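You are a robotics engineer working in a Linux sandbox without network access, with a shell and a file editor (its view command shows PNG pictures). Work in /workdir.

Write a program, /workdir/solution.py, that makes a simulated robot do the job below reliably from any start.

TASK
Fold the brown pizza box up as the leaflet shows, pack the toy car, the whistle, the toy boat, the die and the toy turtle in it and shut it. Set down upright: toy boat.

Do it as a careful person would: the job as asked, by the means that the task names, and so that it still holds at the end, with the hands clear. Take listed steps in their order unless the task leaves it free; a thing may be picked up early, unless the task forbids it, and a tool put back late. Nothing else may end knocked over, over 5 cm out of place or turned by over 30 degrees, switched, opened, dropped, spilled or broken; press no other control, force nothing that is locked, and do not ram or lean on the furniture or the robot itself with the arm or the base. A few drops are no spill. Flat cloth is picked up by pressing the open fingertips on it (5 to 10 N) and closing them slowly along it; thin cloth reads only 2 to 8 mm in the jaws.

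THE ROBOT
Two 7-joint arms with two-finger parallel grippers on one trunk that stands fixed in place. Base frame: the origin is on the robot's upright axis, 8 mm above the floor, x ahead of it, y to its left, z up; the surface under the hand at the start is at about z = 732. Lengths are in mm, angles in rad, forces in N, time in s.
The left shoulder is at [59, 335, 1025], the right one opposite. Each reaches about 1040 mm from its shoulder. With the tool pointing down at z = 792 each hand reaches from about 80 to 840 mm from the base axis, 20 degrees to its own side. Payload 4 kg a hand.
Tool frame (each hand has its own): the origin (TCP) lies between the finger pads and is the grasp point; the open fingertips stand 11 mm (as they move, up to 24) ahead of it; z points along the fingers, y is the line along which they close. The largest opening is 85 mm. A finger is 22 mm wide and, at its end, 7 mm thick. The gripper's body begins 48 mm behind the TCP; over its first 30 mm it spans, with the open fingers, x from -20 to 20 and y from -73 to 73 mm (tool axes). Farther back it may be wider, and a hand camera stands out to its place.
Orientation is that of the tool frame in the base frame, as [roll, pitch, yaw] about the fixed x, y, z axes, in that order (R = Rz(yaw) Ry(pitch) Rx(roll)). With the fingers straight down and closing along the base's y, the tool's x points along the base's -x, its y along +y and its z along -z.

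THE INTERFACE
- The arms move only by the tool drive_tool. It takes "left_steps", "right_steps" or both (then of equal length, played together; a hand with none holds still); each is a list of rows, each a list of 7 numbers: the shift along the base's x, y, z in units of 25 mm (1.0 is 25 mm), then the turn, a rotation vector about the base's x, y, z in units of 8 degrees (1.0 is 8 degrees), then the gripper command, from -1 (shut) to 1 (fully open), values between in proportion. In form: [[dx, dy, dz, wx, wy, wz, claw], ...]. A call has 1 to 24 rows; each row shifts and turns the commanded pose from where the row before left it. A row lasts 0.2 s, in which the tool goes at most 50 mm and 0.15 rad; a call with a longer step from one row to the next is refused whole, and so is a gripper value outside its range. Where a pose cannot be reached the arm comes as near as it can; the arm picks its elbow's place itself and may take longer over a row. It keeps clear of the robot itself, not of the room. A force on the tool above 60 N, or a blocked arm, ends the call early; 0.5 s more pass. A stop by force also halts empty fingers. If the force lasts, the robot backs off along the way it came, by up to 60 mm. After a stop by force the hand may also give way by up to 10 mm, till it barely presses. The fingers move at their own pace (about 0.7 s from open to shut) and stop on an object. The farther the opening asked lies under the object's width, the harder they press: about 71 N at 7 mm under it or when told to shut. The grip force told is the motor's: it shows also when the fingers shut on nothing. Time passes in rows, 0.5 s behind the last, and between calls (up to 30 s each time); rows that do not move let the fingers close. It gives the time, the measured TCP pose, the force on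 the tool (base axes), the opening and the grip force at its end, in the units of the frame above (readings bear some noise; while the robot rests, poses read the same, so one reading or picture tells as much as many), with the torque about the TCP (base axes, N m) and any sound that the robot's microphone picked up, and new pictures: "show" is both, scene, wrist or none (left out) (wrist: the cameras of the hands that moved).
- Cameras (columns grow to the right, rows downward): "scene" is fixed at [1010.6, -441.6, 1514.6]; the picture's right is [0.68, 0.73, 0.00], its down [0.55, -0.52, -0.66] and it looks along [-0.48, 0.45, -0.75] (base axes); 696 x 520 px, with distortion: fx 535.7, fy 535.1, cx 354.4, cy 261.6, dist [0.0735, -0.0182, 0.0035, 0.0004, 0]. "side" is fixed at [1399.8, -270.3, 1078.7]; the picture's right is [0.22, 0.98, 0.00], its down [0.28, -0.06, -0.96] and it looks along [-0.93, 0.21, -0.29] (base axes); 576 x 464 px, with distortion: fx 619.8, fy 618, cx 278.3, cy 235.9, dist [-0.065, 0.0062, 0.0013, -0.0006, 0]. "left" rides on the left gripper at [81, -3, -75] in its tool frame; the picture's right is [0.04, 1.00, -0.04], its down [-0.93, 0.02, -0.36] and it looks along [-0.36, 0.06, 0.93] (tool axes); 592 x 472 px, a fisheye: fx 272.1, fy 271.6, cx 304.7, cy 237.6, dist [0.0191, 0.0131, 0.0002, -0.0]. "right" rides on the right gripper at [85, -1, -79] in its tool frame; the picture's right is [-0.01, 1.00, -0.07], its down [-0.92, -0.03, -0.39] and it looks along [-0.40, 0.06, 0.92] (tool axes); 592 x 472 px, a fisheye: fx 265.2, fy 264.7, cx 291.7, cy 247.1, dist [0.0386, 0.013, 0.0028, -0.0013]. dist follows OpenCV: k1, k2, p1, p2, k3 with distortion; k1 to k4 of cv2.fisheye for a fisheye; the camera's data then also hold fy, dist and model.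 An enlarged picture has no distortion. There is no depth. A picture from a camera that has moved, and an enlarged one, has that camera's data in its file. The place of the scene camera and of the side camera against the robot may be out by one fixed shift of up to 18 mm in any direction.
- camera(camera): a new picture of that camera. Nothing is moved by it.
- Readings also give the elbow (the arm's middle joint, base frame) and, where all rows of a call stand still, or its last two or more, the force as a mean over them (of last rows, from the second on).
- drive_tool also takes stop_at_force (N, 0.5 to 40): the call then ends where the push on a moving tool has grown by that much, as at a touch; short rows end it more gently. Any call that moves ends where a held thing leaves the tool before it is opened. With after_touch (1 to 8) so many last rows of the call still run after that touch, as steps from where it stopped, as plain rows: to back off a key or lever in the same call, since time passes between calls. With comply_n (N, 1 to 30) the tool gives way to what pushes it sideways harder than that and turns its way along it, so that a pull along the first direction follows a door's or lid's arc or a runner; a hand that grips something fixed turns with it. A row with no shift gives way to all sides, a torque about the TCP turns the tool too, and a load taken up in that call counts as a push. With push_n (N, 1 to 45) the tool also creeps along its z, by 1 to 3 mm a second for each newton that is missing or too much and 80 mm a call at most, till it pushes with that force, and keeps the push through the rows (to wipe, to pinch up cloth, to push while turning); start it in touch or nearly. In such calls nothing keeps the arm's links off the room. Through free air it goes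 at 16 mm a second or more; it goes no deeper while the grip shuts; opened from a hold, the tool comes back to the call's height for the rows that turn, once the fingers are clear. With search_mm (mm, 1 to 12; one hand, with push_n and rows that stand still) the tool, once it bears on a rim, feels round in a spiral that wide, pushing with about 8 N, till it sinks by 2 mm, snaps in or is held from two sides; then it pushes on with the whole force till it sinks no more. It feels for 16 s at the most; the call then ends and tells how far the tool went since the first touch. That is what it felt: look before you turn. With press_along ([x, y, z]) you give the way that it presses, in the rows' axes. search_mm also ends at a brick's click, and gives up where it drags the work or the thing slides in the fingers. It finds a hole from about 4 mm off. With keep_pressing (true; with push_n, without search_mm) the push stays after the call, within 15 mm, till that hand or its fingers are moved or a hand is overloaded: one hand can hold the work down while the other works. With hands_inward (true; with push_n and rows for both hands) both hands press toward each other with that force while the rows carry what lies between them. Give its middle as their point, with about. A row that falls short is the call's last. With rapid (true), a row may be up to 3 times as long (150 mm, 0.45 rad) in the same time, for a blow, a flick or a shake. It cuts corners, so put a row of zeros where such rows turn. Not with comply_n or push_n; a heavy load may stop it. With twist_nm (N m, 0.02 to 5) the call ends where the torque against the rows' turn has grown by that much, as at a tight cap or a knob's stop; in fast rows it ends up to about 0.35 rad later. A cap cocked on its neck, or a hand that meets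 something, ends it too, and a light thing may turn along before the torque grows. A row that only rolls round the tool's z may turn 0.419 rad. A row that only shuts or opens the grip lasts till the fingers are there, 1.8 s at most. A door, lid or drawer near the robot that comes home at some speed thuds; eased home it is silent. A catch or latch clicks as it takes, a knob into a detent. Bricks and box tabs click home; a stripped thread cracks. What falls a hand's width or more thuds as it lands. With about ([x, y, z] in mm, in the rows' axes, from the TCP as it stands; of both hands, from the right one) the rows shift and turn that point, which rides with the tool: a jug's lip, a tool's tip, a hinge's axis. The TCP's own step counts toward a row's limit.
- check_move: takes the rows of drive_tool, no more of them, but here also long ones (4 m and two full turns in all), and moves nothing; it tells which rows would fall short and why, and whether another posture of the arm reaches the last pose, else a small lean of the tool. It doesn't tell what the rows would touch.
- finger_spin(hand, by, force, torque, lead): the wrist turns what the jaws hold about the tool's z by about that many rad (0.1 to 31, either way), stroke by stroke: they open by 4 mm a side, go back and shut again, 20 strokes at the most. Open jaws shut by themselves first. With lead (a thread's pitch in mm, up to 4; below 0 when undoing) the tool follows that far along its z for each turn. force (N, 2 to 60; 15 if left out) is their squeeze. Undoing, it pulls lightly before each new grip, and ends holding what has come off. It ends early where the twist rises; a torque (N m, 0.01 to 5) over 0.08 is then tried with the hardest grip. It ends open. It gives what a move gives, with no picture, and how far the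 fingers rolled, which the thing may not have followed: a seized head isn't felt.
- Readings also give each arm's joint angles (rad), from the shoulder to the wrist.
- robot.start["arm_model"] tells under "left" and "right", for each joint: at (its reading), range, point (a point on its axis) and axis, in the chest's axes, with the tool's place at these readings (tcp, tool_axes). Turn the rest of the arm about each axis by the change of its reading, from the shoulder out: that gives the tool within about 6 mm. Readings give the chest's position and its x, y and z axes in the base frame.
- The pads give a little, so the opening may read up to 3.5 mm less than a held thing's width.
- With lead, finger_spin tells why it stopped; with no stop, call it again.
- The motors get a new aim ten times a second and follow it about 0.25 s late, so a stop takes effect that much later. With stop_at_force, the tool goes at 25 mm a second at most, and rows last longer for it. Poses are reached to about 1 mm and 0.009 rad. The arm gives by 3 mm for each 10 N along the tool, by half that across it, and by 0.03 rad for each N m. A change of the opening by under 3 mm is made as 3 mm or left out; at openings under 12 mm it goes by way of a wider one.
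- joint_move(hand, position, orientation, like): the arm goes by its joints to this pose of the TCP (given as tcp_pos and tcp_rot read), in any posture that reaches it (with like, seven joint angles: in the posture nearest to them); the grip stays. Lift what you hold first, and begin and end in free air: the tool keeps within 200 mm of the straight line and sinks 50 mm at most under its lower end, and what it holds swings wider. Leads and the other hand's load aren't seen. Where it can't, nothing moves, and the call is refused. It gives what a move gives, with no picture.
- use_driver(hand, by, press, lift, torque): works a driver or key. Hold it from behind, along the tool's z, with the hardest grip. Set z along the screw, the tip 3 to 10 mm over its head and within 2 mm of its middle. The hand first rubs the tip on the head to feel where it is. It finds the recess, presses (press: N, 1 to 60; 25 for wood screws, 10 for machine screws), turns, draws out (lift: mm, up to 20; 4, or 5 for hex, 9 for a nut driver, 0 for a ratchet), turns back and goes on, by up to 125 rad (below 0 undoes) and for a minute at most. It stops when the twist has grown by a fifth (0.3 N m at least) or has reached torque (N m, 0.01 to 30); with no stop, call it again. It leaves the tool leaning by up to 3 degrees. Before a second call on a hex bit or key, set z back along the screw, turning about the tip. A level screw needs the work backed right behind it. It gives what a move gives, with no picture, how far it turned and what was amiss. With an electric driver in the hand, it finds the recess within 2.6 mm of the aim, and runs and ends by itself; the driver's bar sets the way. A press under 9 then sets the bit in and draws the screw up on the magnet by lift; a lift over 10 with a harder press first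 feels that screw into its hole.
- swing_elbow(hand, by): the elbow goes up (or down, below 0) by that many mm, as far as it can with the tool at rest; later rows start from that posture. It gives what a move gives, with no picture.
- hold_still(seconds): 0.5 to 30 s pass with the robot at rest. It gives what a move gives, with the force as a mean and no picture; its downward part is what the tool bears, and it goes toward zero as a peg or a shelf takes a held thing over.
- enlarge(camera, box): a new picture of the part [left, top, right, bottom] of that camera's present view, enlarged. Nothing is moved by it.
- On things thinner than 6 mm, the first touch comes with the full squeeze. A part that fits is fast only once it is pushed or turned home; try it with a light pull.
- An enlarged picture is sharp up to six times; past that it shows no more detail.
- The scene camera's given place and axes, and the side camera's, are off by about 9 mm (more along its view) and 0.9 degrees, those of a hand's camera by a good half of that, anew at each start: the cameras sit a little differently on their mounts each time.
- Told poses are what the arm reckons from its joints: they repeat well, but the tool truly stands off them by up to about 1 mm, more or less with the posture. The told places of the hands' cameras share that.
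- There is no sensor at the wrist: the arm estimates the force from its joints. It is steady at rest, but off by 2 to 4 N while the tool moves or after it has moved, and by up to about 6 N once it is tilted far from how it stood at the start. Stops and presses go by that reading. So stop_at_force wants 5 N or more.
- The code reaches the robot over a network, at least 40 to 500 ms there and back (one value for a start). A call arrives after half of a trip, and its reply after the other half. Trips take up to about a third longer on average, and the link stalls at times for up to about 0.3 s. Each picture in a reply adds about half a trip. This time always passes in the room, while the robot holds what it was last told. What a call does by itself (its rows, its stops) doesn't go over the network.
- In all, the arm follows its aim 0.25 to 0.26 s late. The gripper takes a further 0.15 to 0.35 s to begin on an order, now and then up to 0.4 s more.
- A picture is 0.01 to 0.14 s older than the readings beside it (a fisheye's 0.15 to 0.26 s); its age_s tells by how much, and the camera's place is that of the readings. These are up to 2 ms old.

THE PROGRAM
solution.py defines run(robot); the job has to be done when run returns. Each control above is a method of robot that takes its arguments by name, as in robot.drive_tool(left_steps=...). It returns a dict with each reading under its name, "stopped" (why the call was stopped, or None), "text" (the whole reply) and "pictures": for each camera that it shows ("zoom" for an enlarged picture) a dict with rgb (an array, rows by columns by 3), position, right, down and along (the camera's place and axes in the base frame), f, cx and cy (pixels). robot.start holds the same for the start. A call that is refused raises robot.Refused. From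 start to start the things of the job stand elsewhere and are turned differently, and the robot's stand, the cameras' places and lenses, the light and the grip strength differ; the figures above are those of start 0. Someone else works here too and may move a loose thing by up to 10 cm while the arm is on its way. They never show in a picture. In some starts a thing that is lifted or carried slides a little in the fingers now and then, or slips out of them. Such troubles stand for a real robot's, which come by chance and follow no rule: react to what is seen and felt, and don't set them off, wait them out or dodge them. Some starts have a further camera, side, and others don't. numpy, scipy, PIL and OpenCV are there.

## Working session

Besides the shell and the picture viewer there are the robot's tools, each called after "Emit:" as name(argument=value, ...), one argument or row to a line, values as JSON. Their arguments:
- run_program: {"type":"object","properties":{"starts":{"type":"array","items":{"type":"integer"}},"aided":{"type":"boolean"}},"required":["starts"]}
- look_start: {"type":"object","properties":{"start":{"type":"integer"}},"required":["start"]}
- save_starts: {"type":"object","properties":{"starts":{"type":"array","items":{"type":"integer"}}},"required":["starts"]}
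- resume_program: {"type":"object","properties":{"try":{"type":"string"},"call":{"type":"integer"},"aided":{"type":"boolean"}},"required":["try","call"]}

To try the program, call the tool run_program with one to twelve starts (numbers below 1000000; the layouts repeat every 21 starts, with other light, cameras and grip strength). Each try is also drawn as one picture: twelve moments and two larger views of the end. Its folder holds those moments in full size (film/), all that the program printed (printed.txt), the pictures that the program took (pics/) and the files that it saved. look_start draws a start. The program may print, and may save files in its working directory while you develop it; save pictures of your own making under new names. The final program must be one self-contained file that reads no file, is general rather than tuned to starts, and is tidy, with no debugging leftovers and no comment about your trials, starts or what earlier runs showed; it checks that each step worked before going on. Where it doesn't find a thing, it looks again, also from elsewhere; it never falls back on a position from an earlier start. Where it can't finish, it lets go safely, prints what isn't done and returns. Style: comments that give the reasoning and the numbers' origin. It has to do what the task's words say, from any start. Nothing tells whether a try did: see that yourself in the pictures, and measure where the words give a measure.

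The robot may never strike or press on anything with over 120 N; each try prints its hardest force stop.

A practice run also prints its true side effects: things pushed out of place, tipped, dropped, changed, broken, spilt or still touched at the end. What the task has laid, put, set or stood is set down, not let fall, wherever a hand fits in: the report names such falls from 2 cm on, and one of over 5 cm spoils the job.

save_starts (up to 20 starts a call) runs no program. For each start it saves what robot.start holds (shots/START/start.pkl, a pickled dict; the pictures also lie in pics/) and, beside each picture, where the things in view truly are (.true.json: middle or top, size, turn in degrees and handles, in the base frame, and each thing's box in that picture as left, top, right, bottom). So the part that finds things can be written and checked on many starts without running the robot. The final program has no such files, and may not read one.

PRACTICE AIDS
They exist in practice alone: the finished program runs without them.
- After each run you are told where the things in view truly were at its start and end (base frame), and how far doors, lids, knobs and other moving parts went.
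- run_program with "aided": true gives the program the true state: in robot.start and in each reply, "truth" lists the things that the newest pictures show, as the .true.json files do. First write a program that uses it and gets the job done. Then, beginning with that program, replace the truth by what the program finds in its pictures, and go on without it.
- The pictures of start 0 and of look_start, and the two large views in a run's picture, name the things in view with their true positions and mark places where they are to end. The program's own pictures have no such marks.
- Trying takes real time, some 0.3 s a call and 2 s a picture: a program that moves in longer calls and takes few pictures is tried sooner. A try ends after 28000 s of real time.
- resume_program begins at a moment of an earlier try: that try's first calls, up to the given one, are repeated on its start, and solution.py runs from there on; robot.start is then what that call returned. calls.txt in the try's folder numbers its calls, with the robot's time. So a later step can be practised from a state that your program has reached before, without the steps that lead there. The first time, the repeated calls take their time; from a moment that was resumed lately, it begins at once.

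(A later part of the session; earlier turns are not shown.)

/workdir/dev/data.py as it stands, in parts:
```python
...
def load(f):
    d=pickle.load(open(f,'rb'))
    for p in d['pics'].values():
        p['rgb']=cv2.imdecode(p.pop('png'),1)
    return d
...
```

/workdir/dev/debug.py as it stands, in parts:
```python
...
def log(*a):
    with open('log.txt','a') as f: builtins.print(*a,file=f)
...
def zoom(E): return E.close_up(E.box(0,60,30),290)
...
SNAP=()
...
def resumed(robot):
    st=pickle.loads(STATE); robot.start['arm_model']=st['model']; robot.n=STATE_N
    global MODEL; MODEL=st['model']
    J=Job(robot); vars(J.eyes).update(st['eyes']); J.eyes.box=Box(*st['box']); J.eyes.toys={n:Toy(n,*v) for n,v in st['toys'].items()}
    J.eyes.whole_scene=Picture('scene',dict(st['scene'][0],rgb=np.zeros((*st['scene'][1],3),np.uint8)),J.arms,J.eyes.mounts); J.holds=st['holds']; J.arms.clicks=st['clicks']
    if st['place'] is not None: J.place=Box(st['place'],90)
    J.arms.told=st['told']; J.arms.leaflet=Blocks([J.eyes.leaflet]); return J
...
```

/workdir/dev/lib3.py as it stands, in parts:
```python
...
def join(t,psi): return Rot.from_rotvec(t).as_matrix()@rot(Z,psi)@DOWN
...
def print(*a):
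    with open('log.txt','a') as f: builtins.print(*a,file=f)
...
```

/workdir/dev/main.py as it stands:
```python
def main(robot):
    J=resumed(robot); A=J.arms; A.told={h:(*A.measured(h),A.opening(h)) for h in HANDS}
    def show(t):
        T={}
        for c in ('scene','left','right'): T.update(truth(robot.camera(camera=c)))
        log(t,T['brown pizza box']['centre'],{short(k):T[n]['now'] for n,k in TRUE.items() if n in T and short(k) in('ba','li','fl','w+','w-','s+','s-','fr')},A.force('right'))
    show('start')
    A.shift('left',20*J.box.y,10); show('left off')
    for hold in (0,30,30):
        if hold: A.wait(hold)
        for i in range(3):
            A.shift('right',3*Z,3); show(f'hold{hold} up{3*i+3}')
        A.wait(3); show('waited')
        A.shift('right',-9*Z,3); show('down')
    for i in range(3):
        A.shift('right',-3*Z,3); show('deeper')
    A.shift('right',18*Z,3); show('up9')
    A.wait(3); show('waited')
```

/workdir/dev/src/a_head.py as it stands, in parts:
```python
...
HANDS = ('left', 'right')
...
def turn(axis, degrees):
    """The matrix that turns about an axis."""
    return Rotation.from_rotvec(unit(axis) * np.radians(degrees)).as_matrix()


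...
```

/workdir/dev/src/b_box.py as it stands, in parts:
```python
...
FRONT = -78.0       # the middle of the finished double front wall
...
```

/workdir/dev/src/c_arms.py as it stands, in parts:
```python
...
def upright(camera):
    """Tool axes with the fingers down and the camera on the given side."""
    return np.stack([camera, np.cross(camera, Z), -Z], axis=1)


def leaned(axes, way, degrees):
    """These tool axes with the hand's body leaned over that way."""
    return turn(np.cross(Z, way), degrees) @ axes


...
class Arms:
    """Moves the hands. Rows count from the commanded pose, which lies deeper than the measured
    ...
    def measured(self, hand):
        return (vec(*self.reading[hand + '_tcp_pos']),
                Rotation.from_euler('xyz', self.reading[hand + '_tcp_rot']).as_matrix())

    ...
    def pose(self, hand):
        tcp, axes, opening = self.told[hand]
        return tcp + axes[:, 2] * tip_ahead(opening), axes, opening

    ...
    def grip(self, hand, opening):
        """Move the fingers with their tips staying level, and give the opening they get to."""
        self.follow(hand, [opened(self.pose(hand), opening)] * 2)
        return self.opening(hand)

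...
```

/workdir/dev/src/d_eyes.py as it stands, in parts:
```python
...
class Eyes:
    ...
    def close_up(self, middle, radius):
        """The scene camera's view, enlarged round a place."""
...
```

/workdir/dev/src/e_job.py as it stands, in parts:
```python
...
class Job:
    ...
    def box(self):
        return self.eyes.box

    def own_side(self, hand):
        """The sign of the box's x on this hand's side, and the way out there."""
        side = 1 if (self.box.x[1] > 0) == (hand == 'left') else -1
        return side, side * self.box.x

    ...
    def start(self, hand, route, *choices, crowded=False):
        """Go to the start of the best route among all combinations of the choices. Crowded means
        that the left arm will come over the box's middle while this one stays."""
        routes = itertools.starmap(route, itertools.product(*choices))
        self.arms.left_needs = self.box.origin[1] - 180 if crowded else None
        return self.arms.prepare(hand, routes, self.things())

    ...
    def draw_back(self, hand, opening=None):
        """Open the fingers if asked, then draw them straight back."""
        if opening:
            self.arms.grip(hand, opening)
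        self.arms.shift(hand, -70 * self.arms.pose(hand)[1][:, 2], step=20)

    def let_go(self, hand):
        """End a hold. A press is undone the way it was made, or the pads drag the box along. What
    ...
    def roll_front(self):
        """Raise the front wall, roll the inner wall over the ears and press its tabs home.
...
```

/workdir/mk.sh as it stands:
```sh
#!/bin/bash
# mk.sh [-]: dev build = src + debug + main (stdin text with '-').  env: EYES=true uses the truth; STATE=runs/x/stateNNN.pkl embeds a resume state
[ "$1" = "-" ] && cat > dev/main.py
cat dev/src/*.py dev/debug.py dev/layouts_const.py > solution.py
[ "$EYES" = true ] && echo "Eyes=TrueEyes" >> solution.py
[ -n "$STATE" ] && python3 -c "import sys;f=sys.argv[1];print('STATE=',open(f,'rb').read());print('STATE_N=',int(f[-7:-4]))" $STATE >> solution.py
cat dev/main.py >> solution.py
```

```bash
cd /workdir && for r in runs/038* runs/041* runs/046*; do echo "$r $(grep -m1 ^CAL $r/log.txt | grep -oE '\[[^]]*\] [-0-9.]+' | head -1)"; grep -E "(roll_front<fold_front|pinch<roll_front) r" $r/log.txt | sed -n '4,7p' | sed -E -e 's/ +/ /g' -e 's/\[ /[/g' -e 's/box.*t[0-9]+//' -e 's/[a-z_]+<[a-z_]+ r//' -e 's/ (be|w)[+-]=[-0-9]+//g'| cut -c1-150; done
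```

```text
runs/038_start105 [ 589.7 -122.4  729.8] -78.2
 [165]  [66.1 -156.8 11.7] err [0.1 -1.8 -0.3] F [1.1 -1.7 0.5] oF [-2. -1. -1.] g 0.0  ba=2 fe+=84 s-=85 fe-=80
 [167]  [45.1 -95.8 72.5] err [1.1 -1.8 -1. ] F [-0.2 -3.4 -0.2] oF [-2. 1. 3.] g 0.0  fr=84 ri=5 in=4 s+=83 fe+=88 s-=90 fe-=89
 [173]  [44.4 -73.5 39.4] err [0.8 -0.9 0.3] F [0.4 -0.3 1.6] oF [0. -2. 3.] g 44.4  fr=85 ri=94 in=8 s+=89 fe+=89 s-=90 fe-=89
 [175]  [43.2 -78.8 7.8] err [-0.4 -0.2 -0.2] F [-0.2 1.2 0.3] oF [-1. -1. 2.] g 12.4  fr=89 ri=81 in=98 s+=88 fe+=90 s-=90 fe-=90
runs/038_start115 [ 637.1 -211.4  731.3] 103.5
 [179]  [-66.2 -163.3 12.3] err [-0.2 -0.1 0.3] F [0.5 -2.5 2.7] oF [3. -0. -0.] g 0.0  ba=2 s+=83 fe+=83 fe-=82
 [181]  [-44.7 -93.7 73.5] err [-0.7 0.3 0. ] F [-0.2 -1.8 2.8] oF [1. 0. 3.] g 0.0  fr=86 ri=5 in=4 s+=90 fe+=89 s-=83 fe-=89
 [187]  [-42.4 -71.5 40.5] err [1.4 0.5 1.4] F [0.9 0.9 4.8] oF [-0. -3. 0.] g 44.4  fr=90 ri=87 in=8 s+=90 fe+=90 s-=89 fe-=92
 [188]  [-44.1 -77.4 8.9] err [-0.3 0.7 0.9] F [1. 0.3 3.3] oF [2. -3. 2.] g 12.9  fr=89 ri=70 in=104 s+=90 fe+=90 s-=88 fe-=90
runs/038_start122 [ 540.4 -174.8  731.2] -97.1
 [167]  [64.6 -155. 11.7] err [-1.4 0. -0.3] F [1.1 1.9 -1.2] oF [-1. -1. -0.] g 0.0  ba=3 fe+=84 s-=82 fe-=83
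 [169]  [42.8 -93.7 73.6] err [-1.2 0.3 0.1] F [1.4 -0.4 -0.3] oF [-0. 1. 0.] g 0.0  fr=86 ri=5 in=4 s+=86 fe+=89 s-=90 fe-=89
 [175]  [43.3 -72.4 39.8] err [-1.4 0.9 0.7] F [0.4 1.1 2.2] oF [-1. -1. -0.] g 43.6  fr=90 ri=89 in=8 s+=89 fe+=90 s-=90 fe-=90
 [176]  [44.2 -77.8 9.5] err [-0.5 1.6 1.5] F [0.9 1.8 3.5] oF [-1. -1. 0.] g 17.6  fr=89 ri=79 in=88 s+=89 fe+=90 s-=90 fe-=90
runs/038_start124 [ 573.3 -156.5  739.6] -107.5
 [176]  [64.4 -155.8 11.4] err [-1.6 -0.8 -0.6] F [3.8 -2.9 1.2] oF [-3. 3. 1.] g 0.0  ba=2 fe+=82 s-=84 fe-=84
 [178]  [43.2 -94.3 73.6] err [-0.8 -0.3 0.1] F [1.1 -2.4 1.5] oF [-2. 4. 3.] g 0.0  fr=86 ri=5 in=4 s+=83 fe+=89 s-=90 fe-=89
 [184]  [42.3 -71.9 39.2] err [-1.2 -0.7 0.1] F [-0.3 -1.9 2.5] oF [-1. 2. 2.] g 44.0  fr=91 ri=89 in=8 s+=89 fe+=90 s-=90 fe-=90
 [185]  [42.5 -77. 9.1] err [-0.9 0.2 1.1] F [-1.4 -0.5 3.6] oF [1. -0. 0.] g 14.3  fr=89 ri=73 in=100 s+=88 fe+=90 s-=90 fe-=90
runs/041_start1016 [542.8 -66.  751.1] 106.3
 [177]  [-66.2 -156.5 12.5] err [-0.2 -1.5 0.5] F [-0.8 0.5 -1.9] oF [-1. 0. 1.] g 0.0  ba=1 s+=86 fe+=88 fe-=86
 [179]  [-45.2 -96.4 73.1] err [-1.2 -2.4 -0.4] F [0.4 -0.9 -0.3] oF [0. 1. 3.] g 0.0  fr=86 ri=4 in=4 s+=90 fe+=89 s-=86 fe-=89
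 [185]  [-44.4 -73. 40.3] err [0.3 -1.2 1.1] F [0.4 2.7 2.1] oF [-2. 1. 3.] g 44.8  fr=88 ri=90 in=8 s+=90 fe+=89 s-=89 fe-=89
 [186]  [-45. -79. 9.1] err [-0.3 -1.2 1.1] F [-0.1 2.9 1.3] oF [-2. -1. 2.] g 12.4  fr=89 ri=71 in=104 s+=90 fe+=90 s-=88 fe-=90
runs/041_start1021 [ 567.4 -135.8  733.4] -62.1
 [166]  [66.5 -155.9 11.9] err [0.5 -0.9 -0.1] F [3.2 1. 0.1] oF [-1. -2. -1.] g 0.0  ba=2 fe+=82 s-=85 fe-=86
 [168]  [44. -95. 73.6] err [-0. -1. 0.1] F [2.8 0.5 1. ] oF [-1. -1. 0.] g 0.0  fr=85 ri=5 in=4 s+=84 fe+=89 s-=90 fe-=89
 [174]  [42.7 -72.1 39. ] err [-1.1 -0.6 -0.1] F [-0.7 3.1 4.1] oF [1. -2. 1.] g 44.0  fr=88 ri=92 in=8 s+=89 fe+=89 s-=90 fe-=89
 [175]  [43.9 -76.7 10. ] err [0.1 0.8 2. ] F [-0.2 3.4 6.4] oF [0. 0. -2.] g 12.8  fr=89 ri=71 in=103 s+=88 fe+=90 s-=90 fe-=90
runs/041_start1028 [644.7 -97.3 727.7] 112.3
 [179]  [-66.5 -163.1 12. ] err [-0.5 0.1 -0. ] F [-2.9 -0.9 -0.7] oF [-0. 1. -0.] g 0.0  ba=2 s+=85 fe+=84 fe-=84
 [181]  [-44.4 -94.4 73.3] err [-0.4 -0.4 -0.2] F [-3.5 0.6 -2. ] oF [-1. 3. 1.] g 0.0  fr=84 ri=5 in=4 ba=2 s+=90 fe+=89 s-=83 fe-=88
 [187]  [-43.9 -73.8 41.6] err [1.1 -0.3 2.5] F [0.2 1.3 4.2] oF [0. 2. -2.] g 44.4  fr=91 ri=86 in=8 s+=89 fe+=90 s-=88 fe-=95
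 [188]  [-45.5 -77.9 9.1] err [-0.4 1.6 1.1] F [-0.9 4.2 2.3] oF [-1. -0. -3.] g 16.4  fr=89 ri=76 in=93 s+=90 fe+=90 s-=88 fe-=89
runs/041_start1032 [527.3 -79.6 758.4] -104.4
 [165]  [65.7 -163.5 11.2] err [-0.3 -0.1 -0.8] F [0.4 -1.6 -0.5] oF [1. -0. -1.] g 0.0  ba=2 fe+=85 s-=85 fe-=84
 [167]  [42.9 -93.2 73.4] err [-1.1 0.8 -0.1] F [2.1 -1.1 -0.8] oF [-2. 0. -1.] g 0.0  fr=86 ri=5 in=4 s+=86 fe+=89 s-=91 fe-=89
 [173]  [42. -68.5 39.8] err [-1.3 0.6 0.6] F [1.2 -0.2 1.8] oF [-2. -1. -1.] g 44.5  fr=88 ri=90 in=8 s+=89 fe+=89 s-=90 fe-=89
 [174]  [42.7 -74.5 9.3] err [-0.6 0.6 1.3] F [0. -0.9 4.6] oF [-2. -1. -2.] g 13.1  fr=89 ri=71 in=103 s+=88 fe+=90 s-=90 fe-=90
runs/041_start1036 [ 536.  -118.6  739. ] 88.9
 [179]  [-66.8 -153.8 12.3] err [-0.8 1.2 0.3] F [0.8 2.7 0.7] oF [-1. 1. -1.] g 0.0  ba=2 s+=86 fe+=83 fe-=85
 [181]  [-44.5 -93.1 73.6] err [-0.5 0.9 0.1] F [0.2 -0. -0.8] oF [-0. 4. 0.] g 0.0  fr=86 ri=5 in=4 s+=90 fe+=89 s-=85 fe-=89
 [187]  [-43.6 -72.5 41.2] err [0.7 1.4 2.1] F [2.8 1.2 3.9] oF [-2. 1. 0.] g 44.5  fr=90 ri=86 in=8 s+=90 fe+=90 s-=89 fe-=91
 [188]  [-44.7 -78.3 9.2] err [-0.4 1.7 1.2] F [2.4 1. 3. ] oF [-1. 2. -1.] g 13.7  fr=89 ri=72 in=101 s+=90 fe+=90 s-=88 fe-=90
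runs/041_start1039 [ 637.5 -211.6  734.3] 103.0
 [181]  [-66.2 -163.1 11.4] err [-0.2 0.1 -0.6] F [-2.3 1.2 1.8] oF [3. -0. 1.] g 0.0  ba=2 s+=84 fe+=81 fe-=84
 [183]  [-44. -94.8 73.3] err [0. -0.8 -0.2] F [-0.4 -1.8 0.3] oF [1. 1. 0.] g 0.0  fr=86 ri=5 in=4 s+=90 fe+=89 s-=85 fe-=89
 [189]  [-43.6 -72.1 41.3] err [0.7 -0.9 2.1] F [0. 0.6 5.4] oF [1. 2. -0.] g 44.4  fr=91 ri=86 in=8 s+=90 fe+=90 s-=89 fe-=95
 [190]  [-43.5 -76.5 9.1] err [0.8 0.7 1.1] F [1.1 6.3 3.7] oF [0. -1. 1.] g 14.9  fr=89 ri=73 in=98 s+=90 fe+=90 s-=88 fe-=90
runs/046_start1009 [538.3 -71.7 741.9] -110.8
 [176]  [65.4 -163.5 11.8] err [-0.6 -0.1 -0.2] F [0.5 1.2 2.4] oF [2. -1. -2.] g 0.0 
 [178]  [44. -94.1 73.8] err [0. -0.1 0.3] F [1.1 -2.2 1.7] oF [-0. 1. 1.] g 0.0 
 [184]  [39.9 -72.1 40.3] err [-0.3 0.3 1.2] F [-1.8 0.4 2.5] oF [1. -2. 2.] g 44.0 
 [185]  [40.4 -78.1 8.7] err [0.2 0.3 0.7] F [-0.1 -0.8 2.6] oF [2. 0. 0.] g 11.2 
runs/046_start1012 [496.4 -71.7 737. ] -96.3
 [165]  [66.2 -159.6 12.1] err [0.2 0.6 0.1] F [-2.4 2.2 -0.1] oF [2. 0. -1.] g 0.0 
 [167]  [44.3 -93.2 74.3] err [0.3 0.8 0.8] F [-0.8 -0.7 1. ] oF [0. 3. 2.] g 0.0 
 [173]  [44.6 -69.9 39.7] err [-0. 1. 0.6] F [-1.3 0.6 1.9] oF [-0. 2. 1.] g 44.4 
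 [174]  [44.7 -75. 10.2] err [0. 1.9 2.2] F [-0.5 -1. 5.5] oF [2. 1. -0.] g 14.0 
runs/046_start1013 [ 467.2 -203.3  733.9] -83.9
 [168]  [67.1 -155.8 12. ] err [1.1 -0.8 -0. ] F [2.2 0.4 2.2] oF [-0. -3. -2.] g 0.0 
 [170]  [45.1 -93.9 73.5] err [1.1 0.1 -0. ] F [1.5 -1. -0.2] oF [-1. 0. -1.] g 0.0 
 [176]  [43.5 -72.1 40.1] err [0.4 -0.1 0.9] F [0.4 0.8 2.7] oF [-0. -1. -2.] g 44.0 
 [177]  [44.4 -77.5 8.9] err [1.3 0.6 0.9] F [0.9 -1. 4.7] oF [-1. -1. -1.] g 12.8 
runs/046_start1014 [552.4 -32.2 739.4] -95.6
 [166]  [66.5 -155.3 11.1] err [0.5 -0.3 -0.9] F [-0.4 -1. -0.6] oF [-1. -1. -0.] g 0.0 
 [168]  [45.1 -94.5 73.5] err [1.1 -0.5 -0. ] F [1.2 -1.6 -2.7] oF [-0. 1. 1.] g 0.0 
 [174]  [44.9 -71.4 39.3] err [0.9 -0.4 0.2] F [0.1 -1.2 1.4] oF [1. -1. 0.] g 44.4 
 [175]  [44.7 -77.5 8.5] err [0.8 -0.5 0.5] F [0.6 2. 0.2] oF [0. -1. 0.] g 12.8 
runs/046_start1017 [ 547.7 -139.   729.4] -84.1
 [165]  [65.2 -154.8 10.9] err [-0.8 0.2 -1.1] F [0.7 0.6 -2.3] oF [-2. 1. -3.] g 0.0 
 [167]  [43.7 -94.5 73.2] err [-0.3 -0.5 -0.3] F [2.1 -2.5 -1.6] oF [-1. 2. 1.] g 0.0 
 [173]  [44. -71. 38.7] err [-0.1 0.2 -0.4] F [0.6 -0.2 2.7] oF [0. -0. -1.] g 43.6 
 [174]  [44.5 -77.2 9.4] err [0.4 0. 1.4] F [0.4 -2.4 4. ] oF [-1. 1. -2.] g 10.4 
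runs/046_start1019 [ 603.2 -166.9  735.2] 93.9
 [167]  [-65.8 -159.8 11.8] err [0.2 0.3 -0.2] F [0.2 -3.5 -1. ] oF [-3. 0. -0.] g 0.0 
 [169]  [-43.8 -93.8 73.9] err [0.2 0.2 0.4] F [-0.5 -1.9 0. ] oF [-2. 1. 2.] g 0.0 
 [175]  [-44.8 -71.8 43. ] err [0.2 0.1 3.9] F [-0.1 -1.2 4.5] oF [-1. 4. 1.] g 45.1 
 [176]  [-42.4 -74. 9.4] err [2.7 3.9 1.4] F [1.2 3.4 2.4] oF [-4. -2. -2.] g 22.8 
```

```bash
cd /workdir && ls runs/046_start1019/state1[3-7]*; grep -E "^LOOK 1[3-5]" runs/046_start1019/log.txt; sed -n 174,176p runs/046_start1019/calls.txt | cut -c1-300
```

```text
runs/046_start1019/state133.pkl
runs/046_start1019/state141.pkl
runs/046_start1019/state147.pkl
runs/046_start1019/state156.pkl
runs/046_start1019/state162.pkl
runs/046_start1019/state173.pkl
LOOK 133 201s cpu1 [ 604.9 -167.5  738.1] 94.0 ag[52.] be-=88 
LOOK 141 214s cpu1 [ 605.2 -167.9  738.1] 94.0 ag[62.] fe-=88 
LOOK 147 220s cpu1 [ 605.5 -168.1  738.1] 94.0 ag[65.] s-=86 
LOOK 156 236s cpu0 [ 605.5 -167.7  738.1] 94.0 ag[56.] 
174 265.9 s drive_tool
175 267.4 s drive_tool
176 271.6 s drive_tool
```

```bash
cd /workdir && STATE=runs/046_start1019/state147.pkl ./mk.sh - <<'E'
def main(robot):
    global SNAP
    J=resumed(robot); A=J.arms
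    _f=Arms.follow
    def follow(s,hand,way,step=40,**how):
        if step not in (4,5): return _f(s,hand,way,step,**how)
        for i in range(0,len(way),2):
            _f(s,hand,way[i:i+2],step,**how)
            if i%4==0: J.eyes.close_up(J.box(-44,-78,30),70)
    Arms.follow=follow
    J.roll_front()
E
```

```text
(no output)
```

Emit:
resume_program(
  try="046_start1019",
  call=147,
  aided=true,
)

```text
start 1019: the program ran to its end; ended at 287 s after 56 calls; force stops 0; side effects: toy box front is still touched; toy box inner is still touched; toy box right side is still touched; picture: runs/049_start1019/film.png
truly, at the start (base frame, mm): brown pizza box middle [601.0, -168.0, 740.0], turned 94.0 degrees; toy car middle [314.0, -14.0, 749.0], turned 123.0 degrees; brown pizza box inside top [600.0, -168.0, 741.0], turned 94.0 degrees; whistle middle [515.0, 1.0, 747.0], turned 0.0 degrees; toy boat middle [792.0, -68.0, 752.0], turned -107.0 degrees; die middle [827.0, -126.0, 750.0], turned -22.0 degrees; toy turtle middle [367.0, 9.0, 747.0], turned 174.0 degrees; brown pizza box left back ear middle [507.0, -276.0, 740.0], turned to 0.0 degrees (shut 90.0, open 0.0); brown pizza box back wall middle [499.0, -175.0, 740.0], turned to -0.0 degrees (shut 90.0, open 0.0); brown pizza box left lid wing middle [406.0, -273.0, 740.0], turned to 0.0 degrees (shut 90.0, open 0.0); brown pizza box lid middle [403.0, -181.0, 740.0], turned to 0.0 degrees (shut 90.0, open 0.0); brown pizza box left side middle [608.0, -270.0, 740.0], turned to 0.0 degrees (shut 90.0, open 0.0); brown pizza box right back ear middle [494.0, -73.0, 740.0], turned to 0.0 degrees (shut 90.0, open 0.0); box leaflet middle [622.0, 125.0, 871.0], turned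 -7.0 degrees; brown pizza box right lid wing middle [394.0, -89.0, 740.0], turned to 0.0 degrees (shut 90.0, open 0.0); brown pizza box lid flap middle [310.0, -187.0, 740.0], turned to 0.0 degrees (shut 90.0, open 0.0)
truly, at the end (base frame, mm): brown pizza box middle [606.0, -169.0, 740.0], turned 95.0 degrees; toy car middle [314.0, -14.0, 749.0], turned 123.0 degrees; brown pizza box inside top [604.0, -169.0, 741.0], turned 95.0 degrees; whistle middle [515.0, 1.0, 747.0], turned 0.0 degrees; toy boat middle [792.0, -68.0, 752.0], turned -107.0 degrees; die middle [827.0, -126.0, 750.0], turned -22.0 degrees; toy turtle middle [367.0, 9.0, 747.0], turned 174.0 degrees; brown pizza box left front ear middle [689.0, -218.0, 760.0], turned to 89.5 degrees (shut 90.0, open 0.0); brown pizza box right side middle [600.0, -87.0, 761.0], turned to 89.6 degrees (shut 90.0, open 0.0); brown pizza box inner wall middle [674.0, -163.0, 762.0], turned to 63.7 degrees (shut 90.0, open 0.0); brown pizza box wall top middle [685.0, -162.0, 781.0], turned to 94.8 degrees (shut 90.0, open 0.0); brown pizza box front wall middle [688.0, -162.0, 761.0], turned to 88.4 degrees (shut 90.0, open 0.0); brown pizza box right back ear middle [524.0, -117.0, 761.0], turned to 90.6 degrees (shut 90.0, open 0.0); brown pizza box left side middle [613.0, -250.0, 760.0], turned to 89.8 degrees (shut 90.0, open 0.0); brown pizza box right front ear middle [680.0, -107.0, 761.0], turned to 89.5 degrees (shut 90.0, open 0.0); brown pizza box back wall middle [504.0, -177.0, 740.0], turned to 0.0 degrees (shut 90.0, open 0.0)
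truly, parts that move: brown pizza box left back ear turns from 90 (shut) to 0 (open) degrees: 0 at the start, -27 to 156.8 on the way, 89.1 at the end; brown pizza box back wall turns from 90 (shut) to 0 (open) degrees: -0 at the start, -0 to 2.5 on the way, 0 at the end; brown pizza box left lid wing turns from 90 (shut) to 0 (open) degrees: 0 at the start, 0 to 0 on the way, 0 at the end; brown pizza box lid turns from 90 (shut) to 0 (open) degrees: 0 at the start, 0 to 0 on the way, -0 at the end; brown pizza box left side turns from 90 (shut) to 0 (open) degrees: 0 at the start, 0 to 145.6 on the way, 89.8 at the end; brown pizza box right back ear turns from 90 (shut) to 0 (open) degrees: 0 at the start, -18.2 to 158 on the way, 90.6 at the end; brown pizza box right lid wing turns from 90 (shut) to 0 (open) degrees: 0 at the start, 0 to 0 on the way, 0 at the end; brown pizza box lid flap turns from 90 (shut) to 0 (open) degrees: 0 at the start, 0 to 0 on the way, 0 at the end
```

```bash
cd /workdir && awk '/^LOOK 173/{p=1} p' runs/049_start1019/log.txt | sed -E -e 's/ +/ /g' -e 's/\[ /[/g' -e 's/[a-z_<]+ r / /' -e 's/ (be|w)[+-]=[-0-9]+//g' -e 's/oF \[[^]]*\] //' | cut -c1-170; ls runs/049_start1019/pics | grep zoom.png | tail -11 | tr '\n' ' '; python3 - <<'E'
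import glob,cv2,numpy as np
f=sorted(glob.glob('runs/049_start1019/pics/*zoom.png'))[-9:]
im=[cv2.resize(cv2.imread(x),(420,314)) for x in f]
cv2.imwrite('v/a.png',np.vstack([np.hstack(im[i:i+3]) for i in (0,3,6)]))
E
```

```text
LOOK 173 258s cpu2 [602.6 -167. 738.1] 93.7 ag[51.] err[-0.4 2. ] -0.3 fr=88/84 
 [174]  [-47.1 -76.3 69.8] err [-2.5 -3. 2.3] F [-2.3 -6.8 0.6] g 0.0 box[601, -171, 743] 92 t2 fr=91 ri=16 in=11 ba=2 s+=91 fe+=92 s-=86 fe-=93
 [176]  [-44.5 -56.4 55.4] err [0.2 -2.9 3.3] F [-1.4 -5.5 2.3] g 0.0 box[598, -171, 740] 92 t0 fr=91 ri=56 in=10 s+=90 fe+=99 s-=85 fe-=99
 [177]  [-44.4 -54.4 46.1] err [0.3 -0.2 4.2] F [-1.5 -2.2 4.4] g 4.0 box[598, -171, 740] 92 t0 fr=91 ri=80 in=12 s+=90 fe+=90 s-=87 fe-=98
 [179]  [-44.1 -58.5 46.4] err [0.6 -0.4 3.7] F [-1.2 -0.8 4.4] g 12.4 box[598, -171, 740] 92 t0 fr=91 ri=82 in=11 s+=90 fe+=90 s-=88 fe-=98
 [180]  [-44. -62.2 47. ] err [0.7 -0.1 3.5] F [-0.9 0.2 3.2] g 20.8 box[598, -171, 740] 92 t0 fr=90 ri=83 in=9 s+=90 fe+=90 s-=88 fe-=97
 [182]  [-44.1 -65.9 47.9] err [0.5 0.1 3.6] F [-0. -0.2 3.2] g 28.3 box[598, -171, 740] 92 t0 fr=90 ri=84 in=8 s+=90 fe+=90 s-=88 fe-=98
 [183]  [-44.1 -69.7 48.4] err [0.5 0.2 3.3] F [-0.5 0. 3.3] g 36.8 box[598, -171, 740] 92 t0 fr=91 ri=84 in=9 s+=90 fe+=90 s-=88 fe-=98
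 [185]  [-44. -73.7 49.3] err [0.7 0.1 3.4] F [-0.8 -1. 3.6] g 44.4 box[598, -171, 740] 92 t0 fr=90 ri=85 in=8 s+=90 fe+=90 s-=88 fe-=97
 [186]  [-43.5 -74.8 44.4] err [1.2 -0.5 3. ] F [-0.2 -1.1 3.9] g 43.9 box[599, -171, 740] 92 t0 fr=91 ri=85 in=7 s+=90 fe+=90 s-=88 fe-=97
 [188]  [-43.5 -74.8 42.4] err [1.1 -0.6 3.3] F [0. -1.3 2.3] g 43.9 box[599, -171, 740] 92 t0 fr=91 ri=85 in=7 s+=90 fe+=90 s-=88 fe-=96
 [189]  [-43.5 -70.2 38.8] err [1.2 -0.7 4.6] F [0.6 -1.2 4. ] g 34.0 box[599, -171, 740] 92 t0 fr=91 ri=92 in=10 s+=90 fe+=90 s-=90 fe-=95
 [191]  [-43.5 -71.1 37. ] err [1.2 -1.1 6.9] F [-0.7 -0.3 7.6] g 34.8 box[599, -171, 740] 92 t0 fr=91 ri=97 in=15 s+=90 fe+=90 s-=90 fe-=94
 [192]  [-43.3 -71. 32.8] err [1.3 -0.2 7.5] F [-0.2 0.6 8.6] g 32.9 box[599, -171, 740] 92 t0 fr=91 ri=99 in=27 s+=90 fe+=90 s-=91 fe-=91
 [194]  [-43.1 -70.9 25.3] err [1.6 1.2 4.6] F [-0.3 1.7 5.1] g 30.8 box[599, -171, 740] 92 t0 fr=91 ri=98 in=43 s+=90 fe+=90 s-=91 fe-=90
 [195]  [-43.3 -72.3 18.8] err [1.4 1.6 2.2] F [1.4 1.7 2.5] g 26.8 box[602, -170, 740] 93 t0 fr=90 ri=98 in=52 s+=90 fe+=90 s-=91 fe-=90
 [197]  [-42.6 -72.4 9.3] err [2. 1.8 1.3] F [2.9 1.1 2.1] g 24.8 box[604, -169, 740] 94 t0 fr=90 ri=98 in=57 s+=90 fe+=90 s-=91 fe-=90
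 [198]  [-41.7 -75.9 9.3] err [2.9 2.3 1.3] F [2.5 2.4 2.2] g 22.8 box[605, -169, 740] 94 t0 fr=88 ri=95 in=63 s+=90 fe+=90 s-=90 fe-=90
 [200]  [-41.5 -76.5 9.2] err [3.1 3.7 1.2] F [2.4 5.1 3.4] g 22.8 box[606, -169, 740] 95 t0 fr=88 ri=95 in=63 s+=90 fe+=90 s-=90 fe-=90
 [201]  [-41.5 -76.7 9.2] err [3.2 4.5 1.2] F [2.8 5.5 3.4] g 22.8 box[606, -169, 740] 95 t0 fr=88 ri=95 in=63 s+=90 fe+=90 s-=90 fe-=90
 [202]  [-41.5 -76.7 9.2] err [3.2 4.5 1.2] F [2.9 5.4 3.3] g 22.8 box[606, -169, 740] 95 t0 fr=88 ri=95 in=64 s+=90 fe+=90 s-=90 fe-=90
STUCK the right hand did not get hold of both layers of the front wall run:2184 > main:2208 > roll_front:1543 > pinch:1168
200_zoom.png 205_zoom.png 208_zoom.png 211_zoom.png 214_zoom.png 217_zoom.png 220_zoom.png 224_zoom.png 227_zoom.png 230_zoom.png 234_zoom.png 
```

View /workdir/v/a.png

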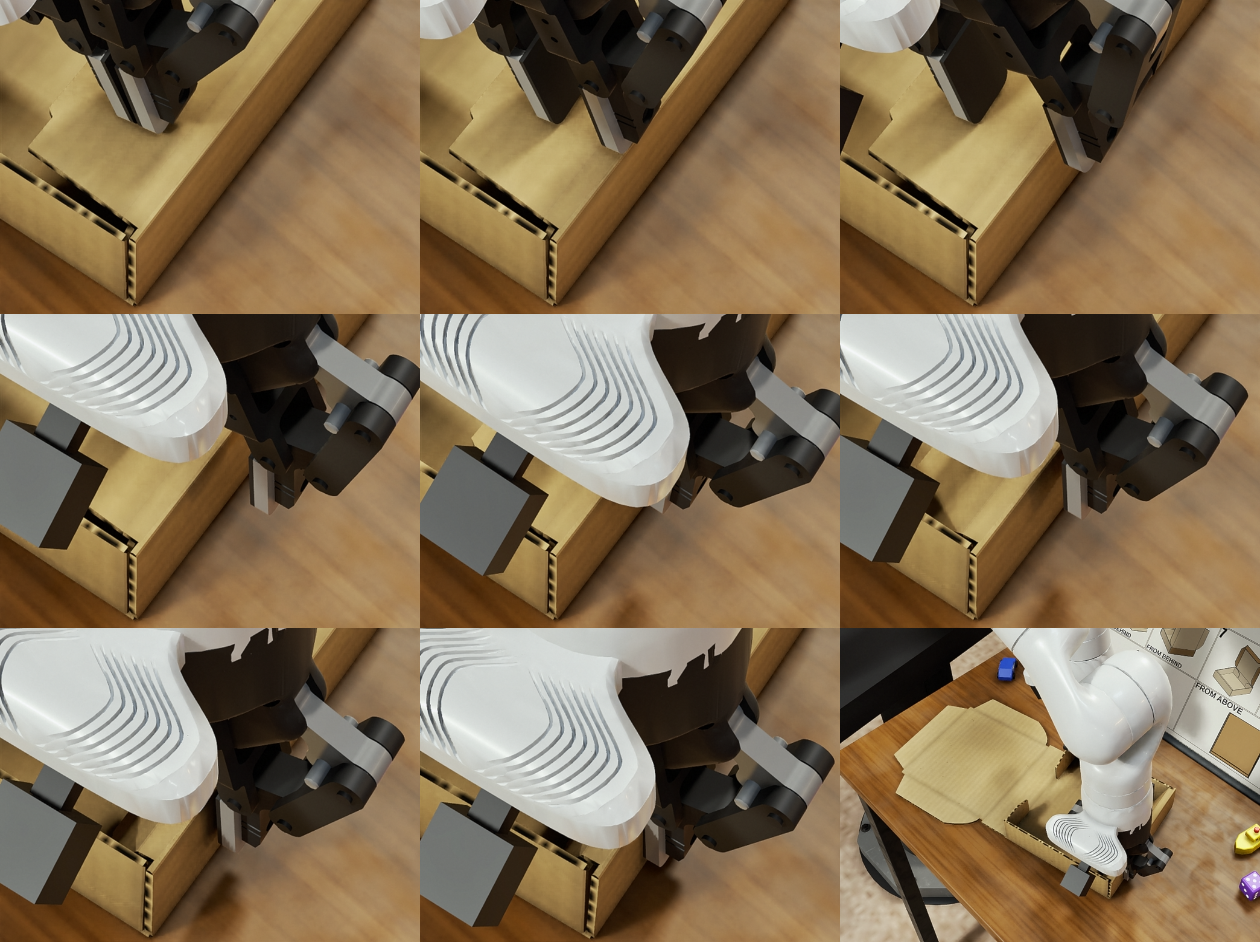

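```bash
cd /workdir && STATE=runs/049_start1019/state173.pkl ./mk.sh - <<'E'
def main(robot):
    J=resumed(robot); A=J.arms; A.told={h:(*A.measured(h),0) for h in HANDS}
    log(robot.start['right_gripper_force'],robot.start['right_torque'])
    tip,axes,_=A.pose('right')
    for lean in (-2,-4,-6,-8,-10,-6,-2,0):
        A.follow('right',[(tip,leaned(axes,J.box.y,lean),0)]); log(A.reading['right_torque'])
E
```

```text
(no output)
```

Emit:
resume_program(
  try="049_start1019",
  call=202,
  aided=true,
)

```text
start 1019: the program ran to its end; ended at 294 s after 8 calls; force stops 0; side effects: toy box front is still touched; toy box inner is still touched; toy box right side is still touched; picture: runs/050_start1019/film.png
truly, at the start (base frame, mm): brown pizza box middle [601.0, -168.0, 740.0], turned 94.0 degrees; toy car middle [314.0, -14.0, 749.0], turned 123.0 degrees; brown pizza box inside top [600.0, -168.0, 741.0], turned 94.0 degrees; whistle middle [515.0, 1.0, 747.0], turned 0.0 degrees; toy boat middle [792.0, -68.0, 752.0], turned -107.0 degrees; die middle [827.0, -126.0, 750.0], turned -22.0 degrees; toy turtle middle [367.0, 9.0, 747.0], turned 174.0 degrees; brown pizza box left back ear middle [507.0, -276.0, 740.0], turned to 0.0 degrees (shut 90.0, open 0.0); brown pizza box back wall middle [499.0, -175.0, 740.0], turned to -0.0 degrees (shut 90.0, open 0.0); brown pizza box left lid wing middle [406.0, -273.0, 740.0], turned to 0.0 degrees (shut 90.0, open 0.0); brown pizza box lid middle [403.0, -181.0, 740.0], turned to 0.0 degrees (shut 90.0, open 0.0); brown pizza box left side middle [608.0, -270.0, 740.0], turned to 0.0 degrees (shut 90.0, open 0.0); brown pizza box right back ear middle [494.0, -73.0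, 740.0], turned to 0.0 degrees (shut 90.0, open 0.0); box leaflet middle [622.0, 125.0, 871.0], turned -7.0 degrees; brown pizza box right lid wing middle [394.0, -89.0, 740.0], turned to 0.0 degrees (shut 90.0, open 0.0); brown pizza box lid flap middle [310.0, -187.0, 740.0], turned to 0.0 degrees (shut 90.0, open 0.0)
truly, at the end (base frame, mm): brown pizza box middle [607.0, -168.0, 740.0], turned 95.0 degrees; toy car middle [314.0, -14.0, 749.0], turned 123.0 degrees; brown pizza box inside top [605.0, -169.0, 741.0], turned 95.0 degrees; toy boat middle [792.0, -68.0, 752.0], turned -107.0 degrees; die middle [827.0, -126.0, 750.0], turned -22.0 degrees; toy turtle middle [367.0, 9.0, 747.0], turned 174.0 degrees; brown pizza box left front ear middle [690.0, -217.0, 760.0], turned to 89.5 degrees (shut 90.0, open 0.0); brown pizza box right side middle [600.0, -87.0, 761.0], turned to 89.5 degrees (shut 90.0, open 0.0); brown pizza box wall top middle [686.0, -162.0, 781.0], turned to 93.4 degrees (shut 90.0, open 0.0); brown pizza box inner wall middle [675.0, -162.0, 762.0], turned to 65.7 degrees (shut 90.0, open 0.0); brown pizza box front wall middle [689.0, -161.0, 760.0], turned to 88.4 degrees (shut 90.0, open 0.0); brown pizza box right back ear middle [524.0, -117.0, 761.0], turned to 90.6 degrees (shut 90.0, open 0.0); brown pizza box left side middle [614.0, -250.0, 760.0], turned to 89.8 degrees (shut 90.0, open 0.0); brown pizza box right front ear middle [680.0, -106.0, 761.0], turned to 89.5 degrees (shut 90.0, open 0.0); brown pizza box back wall middle [505.0, -177.0, 740.0], turned to -0.0 degrees (shut 90.0, open 0.0); brown pizza box left back ear middle [534.0, -233.0, 760.0], turned to 89.1 degrees (shut 90.0, open 0.0)
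truly, parts that move: brown pizza box left back ear turns from 90 (shut) to 0 (open) degrees: 0 at the start, 0 to 89.3 on the way, 89.1 at the end; brown pizza box back wall turns from 90 (shut) to 0 (open) degrees: -0 at the start, -0.5 to 2.5 on the way, -0 at the end; brown pizza box left lid wing turns from 90 (shut) to 0 (open) degrees: 0 at the start, 0 to 0 on the way, 0 at the end; brown pizza box lid turns from 90 (shut) to 0 (open) degrees: 0 at the start, 0 to 0.1 on the way, 0 at the end; brown pizza box left side turns from 90 (shut) to 0 (open) degrees: 0 at the start, 0 to 90.6 on the way, 89.8 at the end; brown pizza box right back ear turns from 90 (shut) to 0 (open) degrees: 0 at the start, 0 to 90.7 on the way, 90.6 at the end; brown pizza box right lid wing turns from 90 (shut) to 0 (open) degrees: 0 at the start, 0 to 0.6 on the way, 0.6 at the end; brown pizza box lid flap turns from 90 (shut) to 0 (open) degrees: 0 at the start, 0 to 0 on the way, 0 at the end
```

```bash
cd /workdir && cat runs/050_start1019/log.txt | sed -E -e 's/ +/ /g' -e 's/\[ /[/g' -e 's/ (be|w)[+-]=[-0-9]+//g' -e 's/oF \[[^]]*\] //' | cut -c1-170
```

```text
16.0 [-0.44, 0.59, -0.07]
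 [174] r [-41.2 -77.9 9.3] err [0.3 -1.2 0.1] F [3.3 4.6 2.1] g 22.3 box[607, -168, 740] 95 t0 fr=88 ri=95 in=64 s+=90 fe+=90 s-=90 fe-=90
[-0.52, 0.29, -0.07]
 [175] r [-41.3 -78. 9.7] err [0.3 -1.4 0.5] F [2.2 5.2 3.3] g 22.1 box[607, -168, 740] 95 t0 fr=88 ri=94 in=64 s+=90 fe+=90 s-=90 fe-=90
[-0.11, 0.26, -0.03]
 [176] r [-40.9 -78. 9.9] err [0.6 -1.3 0.7] F [0.8 4.8 2. ] g 22.1 box[607, -168, 740] 95 t0 fr=88 ri=94 in=65 s+=90 fe+=90 s-=90 fe-=90
[0.0, 0.16, -0.05]
 [177] r [-41.2 -78.3 10. ] err [0.4 -1.6 0.8] F [2.4 5.8 2.7] g 21.6 box[607, -168, 740] 95 t0 fr=88 ri=94 in=65 s+=90 fe+=90 s-=90 fe-=90
[-0.18, 0.21, 0.11]
 [178] r [-41.3 -78.5 10.5] err [0.2 -1.8 1.3] F [1.3 5.5 3.2] g 21.6 box[607, -168, 740] 95 t0 fr=88 ri=94 in=66 s+=90 fe+=90 s-=90 fe-=90
[-0.08, 0.16, 0.01]
 [179] r [-40.9 -78.3 11. ] err [0.6 -1.6 1.8] F [1.5 4.5 4.1] g 21.1 box[607, -168, 740] 95 t0 fr=88 ri=94 in=66 s+=90 fe+=90 s-=90 fe-=90
[0.15, 0.41, 0.07]
 [180] r [-41.4 -78.7 11.7] err [0.1 -2. 2.5] F [2.5 3.3 5.1] g 21.1 box[607, -168, 740] 95 t0 fr=88 ri=94 in=66 s+=90 fe+=90 s-=90 fe-=90
[0.04, 0.32, 0.08]
 [181] r [-41.2 -78.7 12. ] err [0.3 -2.1 2.8] F [1.6 4. 7.4] g 21.1 box[607, -168, 740] 95 t0 fr=88 ri=93 in=66 s+=90 fe+=90 s-=90 fe-=90
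[0.13, 0.51, -0.01]
```

```bash
cd /workdir && python3 - <<'E'
import pickle,glob
for r in sorted(glob.glob('runs/03[68]*')+glob.glob('runs/04[16]*')):
    out=[]
    for f in sorted(glob.glob(r+'/look*.pkl')):
        d=pickle.load(open(f,'rb'))['reading']
        for h in ('left','right'):
            if d[h+'_opening']>1 and d[h+'_gripper_force']>3: 
                x=(h[0],round(d[h+'_opening']),round(d[h+'_gripper_force']))
                if x not in out: out.append(x)
    print(r[5:],' '.join(f'{a}{b}:{c}' for a,b,c in out))
E
```

```text
036_start12 l3:53 l3:52 r10:57 r10:58 l10:58 r27:58 r27:57 r52:57 r24:57 l24:58 r30:58
038_start105 l3:81 r10:87 l10:86 r27:86 r26:86 r25:87 r24:86 r28:87
038_start115 l3:78 r10:84 l10:84 r31:84 r30:84 r26:84
038_start122 l3:78 l3:79 r10:85 r10:84 l10:85 l10:84 l28:85 r25:84 r24:85 r32:82
038_start124 l3:33 l3:34 r10:39 r10:38 l10:39 r30:39 r27:38 r29:39 r24:39 r31:38 l10:38
041_start1016 l3:47 r10:53 r10:52 l10:53 r28:52 r23:53 l24:53 r23:52 r28:53
041_start1021 l3:72 r10:78 r10:77 l10:78 r26:78 l46:76 l26:78 l31:78
041_start1028 l3:16 r10:21 l10:21 r26:21 r25:20 r24:21 l26:20 r29:20
041_start1032 l3:28 r10:33 l10:32 l10:33 l51:33 l25:32 r28:33 r23:33 l28:33
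041_start1036 l3:41 l3:42 r10:46 r10:47 l10:46 l10:47 r26:46 r26:47 r25:47 r24:47 l26:46
041_start1039 l3:55 r10:61 r10:60 l10:60 l10:61 r30:61 r25:60 r24:60 r25:61 r27:61
046_start1009 l3:65 l3:66 r10:71 r10:70 l10:71 l30:71 r24:70 r27:71 r25:71 l27:71
046_start1012 l3:53 l3:52 r10:58 l10:57 l10:58 r29:58 r25:58 r28:57 l24:58 l30:57
046_start1013 l3:35 r10:40 l10:40 r26:40 r25:39 r24:40 r24:39 r29:40 l10:39
046_start1014 l3:29 r10:34 r10:33 l10:34 l27:34 l24:34 r26:34 r23:34 l28:34 l10:33
046_start1017 l3:57 r10:62 r10:63 l10:63 r30:63 r26:63 r24:62 r23:62 r29:62 l10:62
046_start1019 l3:15
```

```bash
cd /workdir; STATE=runs/049_start1019/state173.pkl ./mk.sh - <<'E'
def main(robot):
    J=resumed(robot); A=J.arms; box=J.box; A.told={h:(*A.measured(h),0) for h in HANDS}
    J.let_go('left'); J.box.folds.update(rim=90,inner=65)
    side,out=J.own_side('left')
    def route(lean,camera):
        axes=leaned(upright(camera*out),out,lean)
        return [[(box(side*44,FRONT,z),axes,54)] for z in (80,7+lean/5)]
    _,down=J.start('left',route,(25,32,15),(1,-1))
    A.follow('left',down,15)
    A.grip('left',0); A.grip('left',0)
    J.draw_back('left',30)
    J.draw_back('right',30)
E
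```

```text
(no output)
```

Emit:
resume_program(
  try="049_start1019",
  call=202,
  aided=true,
)

```text
start 1019: the program ran to its end; ended at 293 s after 3 calls; force stops 0; side effects: toy box front is still touched; toy box inner is still touched; picture: runs/051_start1019/film.png
truly, at the start (base frame, mm): brown pizza box middle [601.0, -168.0, 740.0], turned 94.0 degrees; toy car middle [314.0, -14.0, 749.0], turned 123.0 degrees; brown pizza box inside top [600.0, -168.0, 741.0], turned 94.0 degrees; whistle middle [515.0, 1.0, 747.0], turned 0.0 degrees; toy boat middle [792.0, -68.0, 752.0], turned -107.0 degrees; die middle [827.0, -126.0, 750.0], turned -22.0 degrees; toy turtle middle [367.0, 9.0, 747.0], turned 174.0 degrees; brown pizza box left back ear middle [507.0, -276.0, 740.0], turned to 0.0 degrees (shut 90.0, open 0.0); brown pizza box back wall middle [499.0, -175.0, 740.0], turned to -0.0 degrees (shut 90.0, open 0.0); brown pizza box left lid wing middle [406.0, -273.0, 740.0], turned to 0.0 degrees (shut 90.0, open 0.0); brown pizza box lid middle [403.0, -181.0, 740.0], turned to 0.0 degrees (shut 90.0, open 0.0); brown pizza box left side middle [608.0, -270.0, 740.0], turned to 0.0 degrees (shut 90.0, open 0.0); brown pizza box right back ear middle [494.0, -73.0, 740.0], turned to 0.0 degrees (shut 90.0, open 0.0); box leaflet middle [622.0, 125.0, 871.0], turned -7.0 degrees; brown pizza box right lid wing middle [394.0, -89.0, 740.0], turned to 0.0 degrees (shut 90.0, open 0.0); brown pizza box lid flap middle [310.0, -187.0, 740.0], turned to 0.0 degrees (shut 90.0, open 0.0)
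truly, at the end (base frame, mm): brown pizza box middle [609.0, -170.0, 740.0], turned 94.0 degrees; toy car middle [314.0, -14.0, 749.0], turned 123.0 degrees; brown pizza box inside top [608.0, -170.0, 741.0], turned 94.0 degrees; whistle middle [515.0, 1.0, 747.0], turned 0.0 degrees; toy boat middle [792.0, -68.0, 752.0], turned -107.0 degrees; die middle [827.0, -126.0, 750.0], turned -22.0 degrees; toy turtle middle [367.0, 9.0, 747.0], turned 174.0 degrees; brown pizza box left front ear middle [692.0, -220.0, 760.0], turned to 89.5 degrees (shut 90.0, open 0.0); brown pizza box inner wall middle [677.0, -165.0, 762.0], turned to 65.0 degrees (shut 90.0, open 0.0); brown pizza box wall top middle [688.0, -165.0, 780.0], turned to 93.8 degrees (shut 90.0, open 0.0); brown pizza box front wall middle [691.0, -164.0, 760.0], turned to 88.6 degrees (shut 90.0, open 0.0); brown pizza box left side middle [615.0, -252.0, 760.0], turned to 89.8 degrees (shut 90.0, open 0.0); brown pizza box right back ear middle [527.0, -118.0, 760.0], turned to 90.6 degrees (shut 90.0, open 0.0); brown pizza box right side middle [604.0, -89.0, 760.0], turned to 89.5 degrees (shut 90.0, open 0.0); brown pizza box right front ear middle [684.0, -109.0, 760.0], turned to 89.5 degrees (shut 90.0, open 0.0); brown pizza box back wall middle [507.0, -177.0, 740.0], turned to 0.0 degrees (shut 90.0, open 0.0)
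truly, parts that move: brown pizza box left back ear turns from 90 (shut) to 0 (open) degrees: 0 at the start, 0 to 89.1 on the way, 89.1 at the end; brown pizza box back wall turns from 90 (shut) to 0 (open) degrees: -0 at the start, -0 to -0 on the way, 0 at the end; brown pizza box left lid wing turns from 90 (shut) to 0 (open) degrees: 0 at the start, 0 to 0 on the way, 0 at the end; brown pizza box lid turns from 90 (shut) to 0 (open) degrees: 0 at the start, 0 to 0 on the way, 0 at the end; brown pizza box left side turns from 90 (shut) to 0 (open) degrees: 0 at the start, 0 to 89.8 on the way, 89.8 at the end; brown pizza box right back ear turns from 90 (shut) to 0 (open) degrees: 0 at the start, 0 to 90.6 on the way, 90.6 at the end; brown pizza box right lid wing turns from 90 (shut) to 0 (open) degrees: 0 at the start, 0 to 0 on the way, 0 at the end; brown pizza box lid flap turns from 90 (shut) to 0 (open) degrees: 0 at the start, 0 to 0 on the way, 0 at the end
```

```bash
cd /workdir && cat runs/051_start1019/log.txt | sed -E -e 's/ +/ /g' -e 's/\[ /[/g' -e 's/ (be|w)[+-]=[-0-9]+//g' | cut -c1-190
```

```text
 [174] draw_back<let_go l [79.8 26.2 14.4] err [0.2 1.7 -0.4] F [-1.7 -0.8 0.4] oF [2. 2. 2.] g 14.8 box[609, -170, 740] 94 t0 fr=88 ri=95 in=64 s+=90 fe+=90 s-=90
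 [175] draw_back<let_go l [79.6 38.6 82.8] err [0. 2. -0.9] F [-1.8 -0.4 -0.8] oF [1. 2. 2.] g 14.8 box[609, -170, 740] 94 t0 fr=89 ri=94 in=65 s+=90 fe+=90 s-=90
 plan FAILED left the left hand has no clear way
 why 2 work leaf7=10@2 /3 travel /36 arm oth7/6=-5@16 oth0/6=1@26 leaf7=10@38 /39
 why 0 work /3 travel /36 arm oth7/6=-11@16 oth0/6=-7@26 oth6/6=7@38 /39
STUCK the left hand has no clear way run:2184 > main:2205 > start:1117 > prepare:2108 > prepare:564
```

```bash
cd /workdir && STATE=runs/049_start1019/state173.pkl ./mk.sh - <<'E'
def main(robot):
    J=resumed(robot); A=J.arms; box=J.box; A.told={h:(*A.measured(h),0) for h in HANDS}
    tip,axes,_=A.pose('right'); side,out=J.own_side('right')
    for yaw in (7,14,21,28,35,20,0):
        A.follow('right',[(tip,turn(Z,side*yaw)@axes,0)]); log(A.reading['right_torque'])
E
```

```text
(no output)
```

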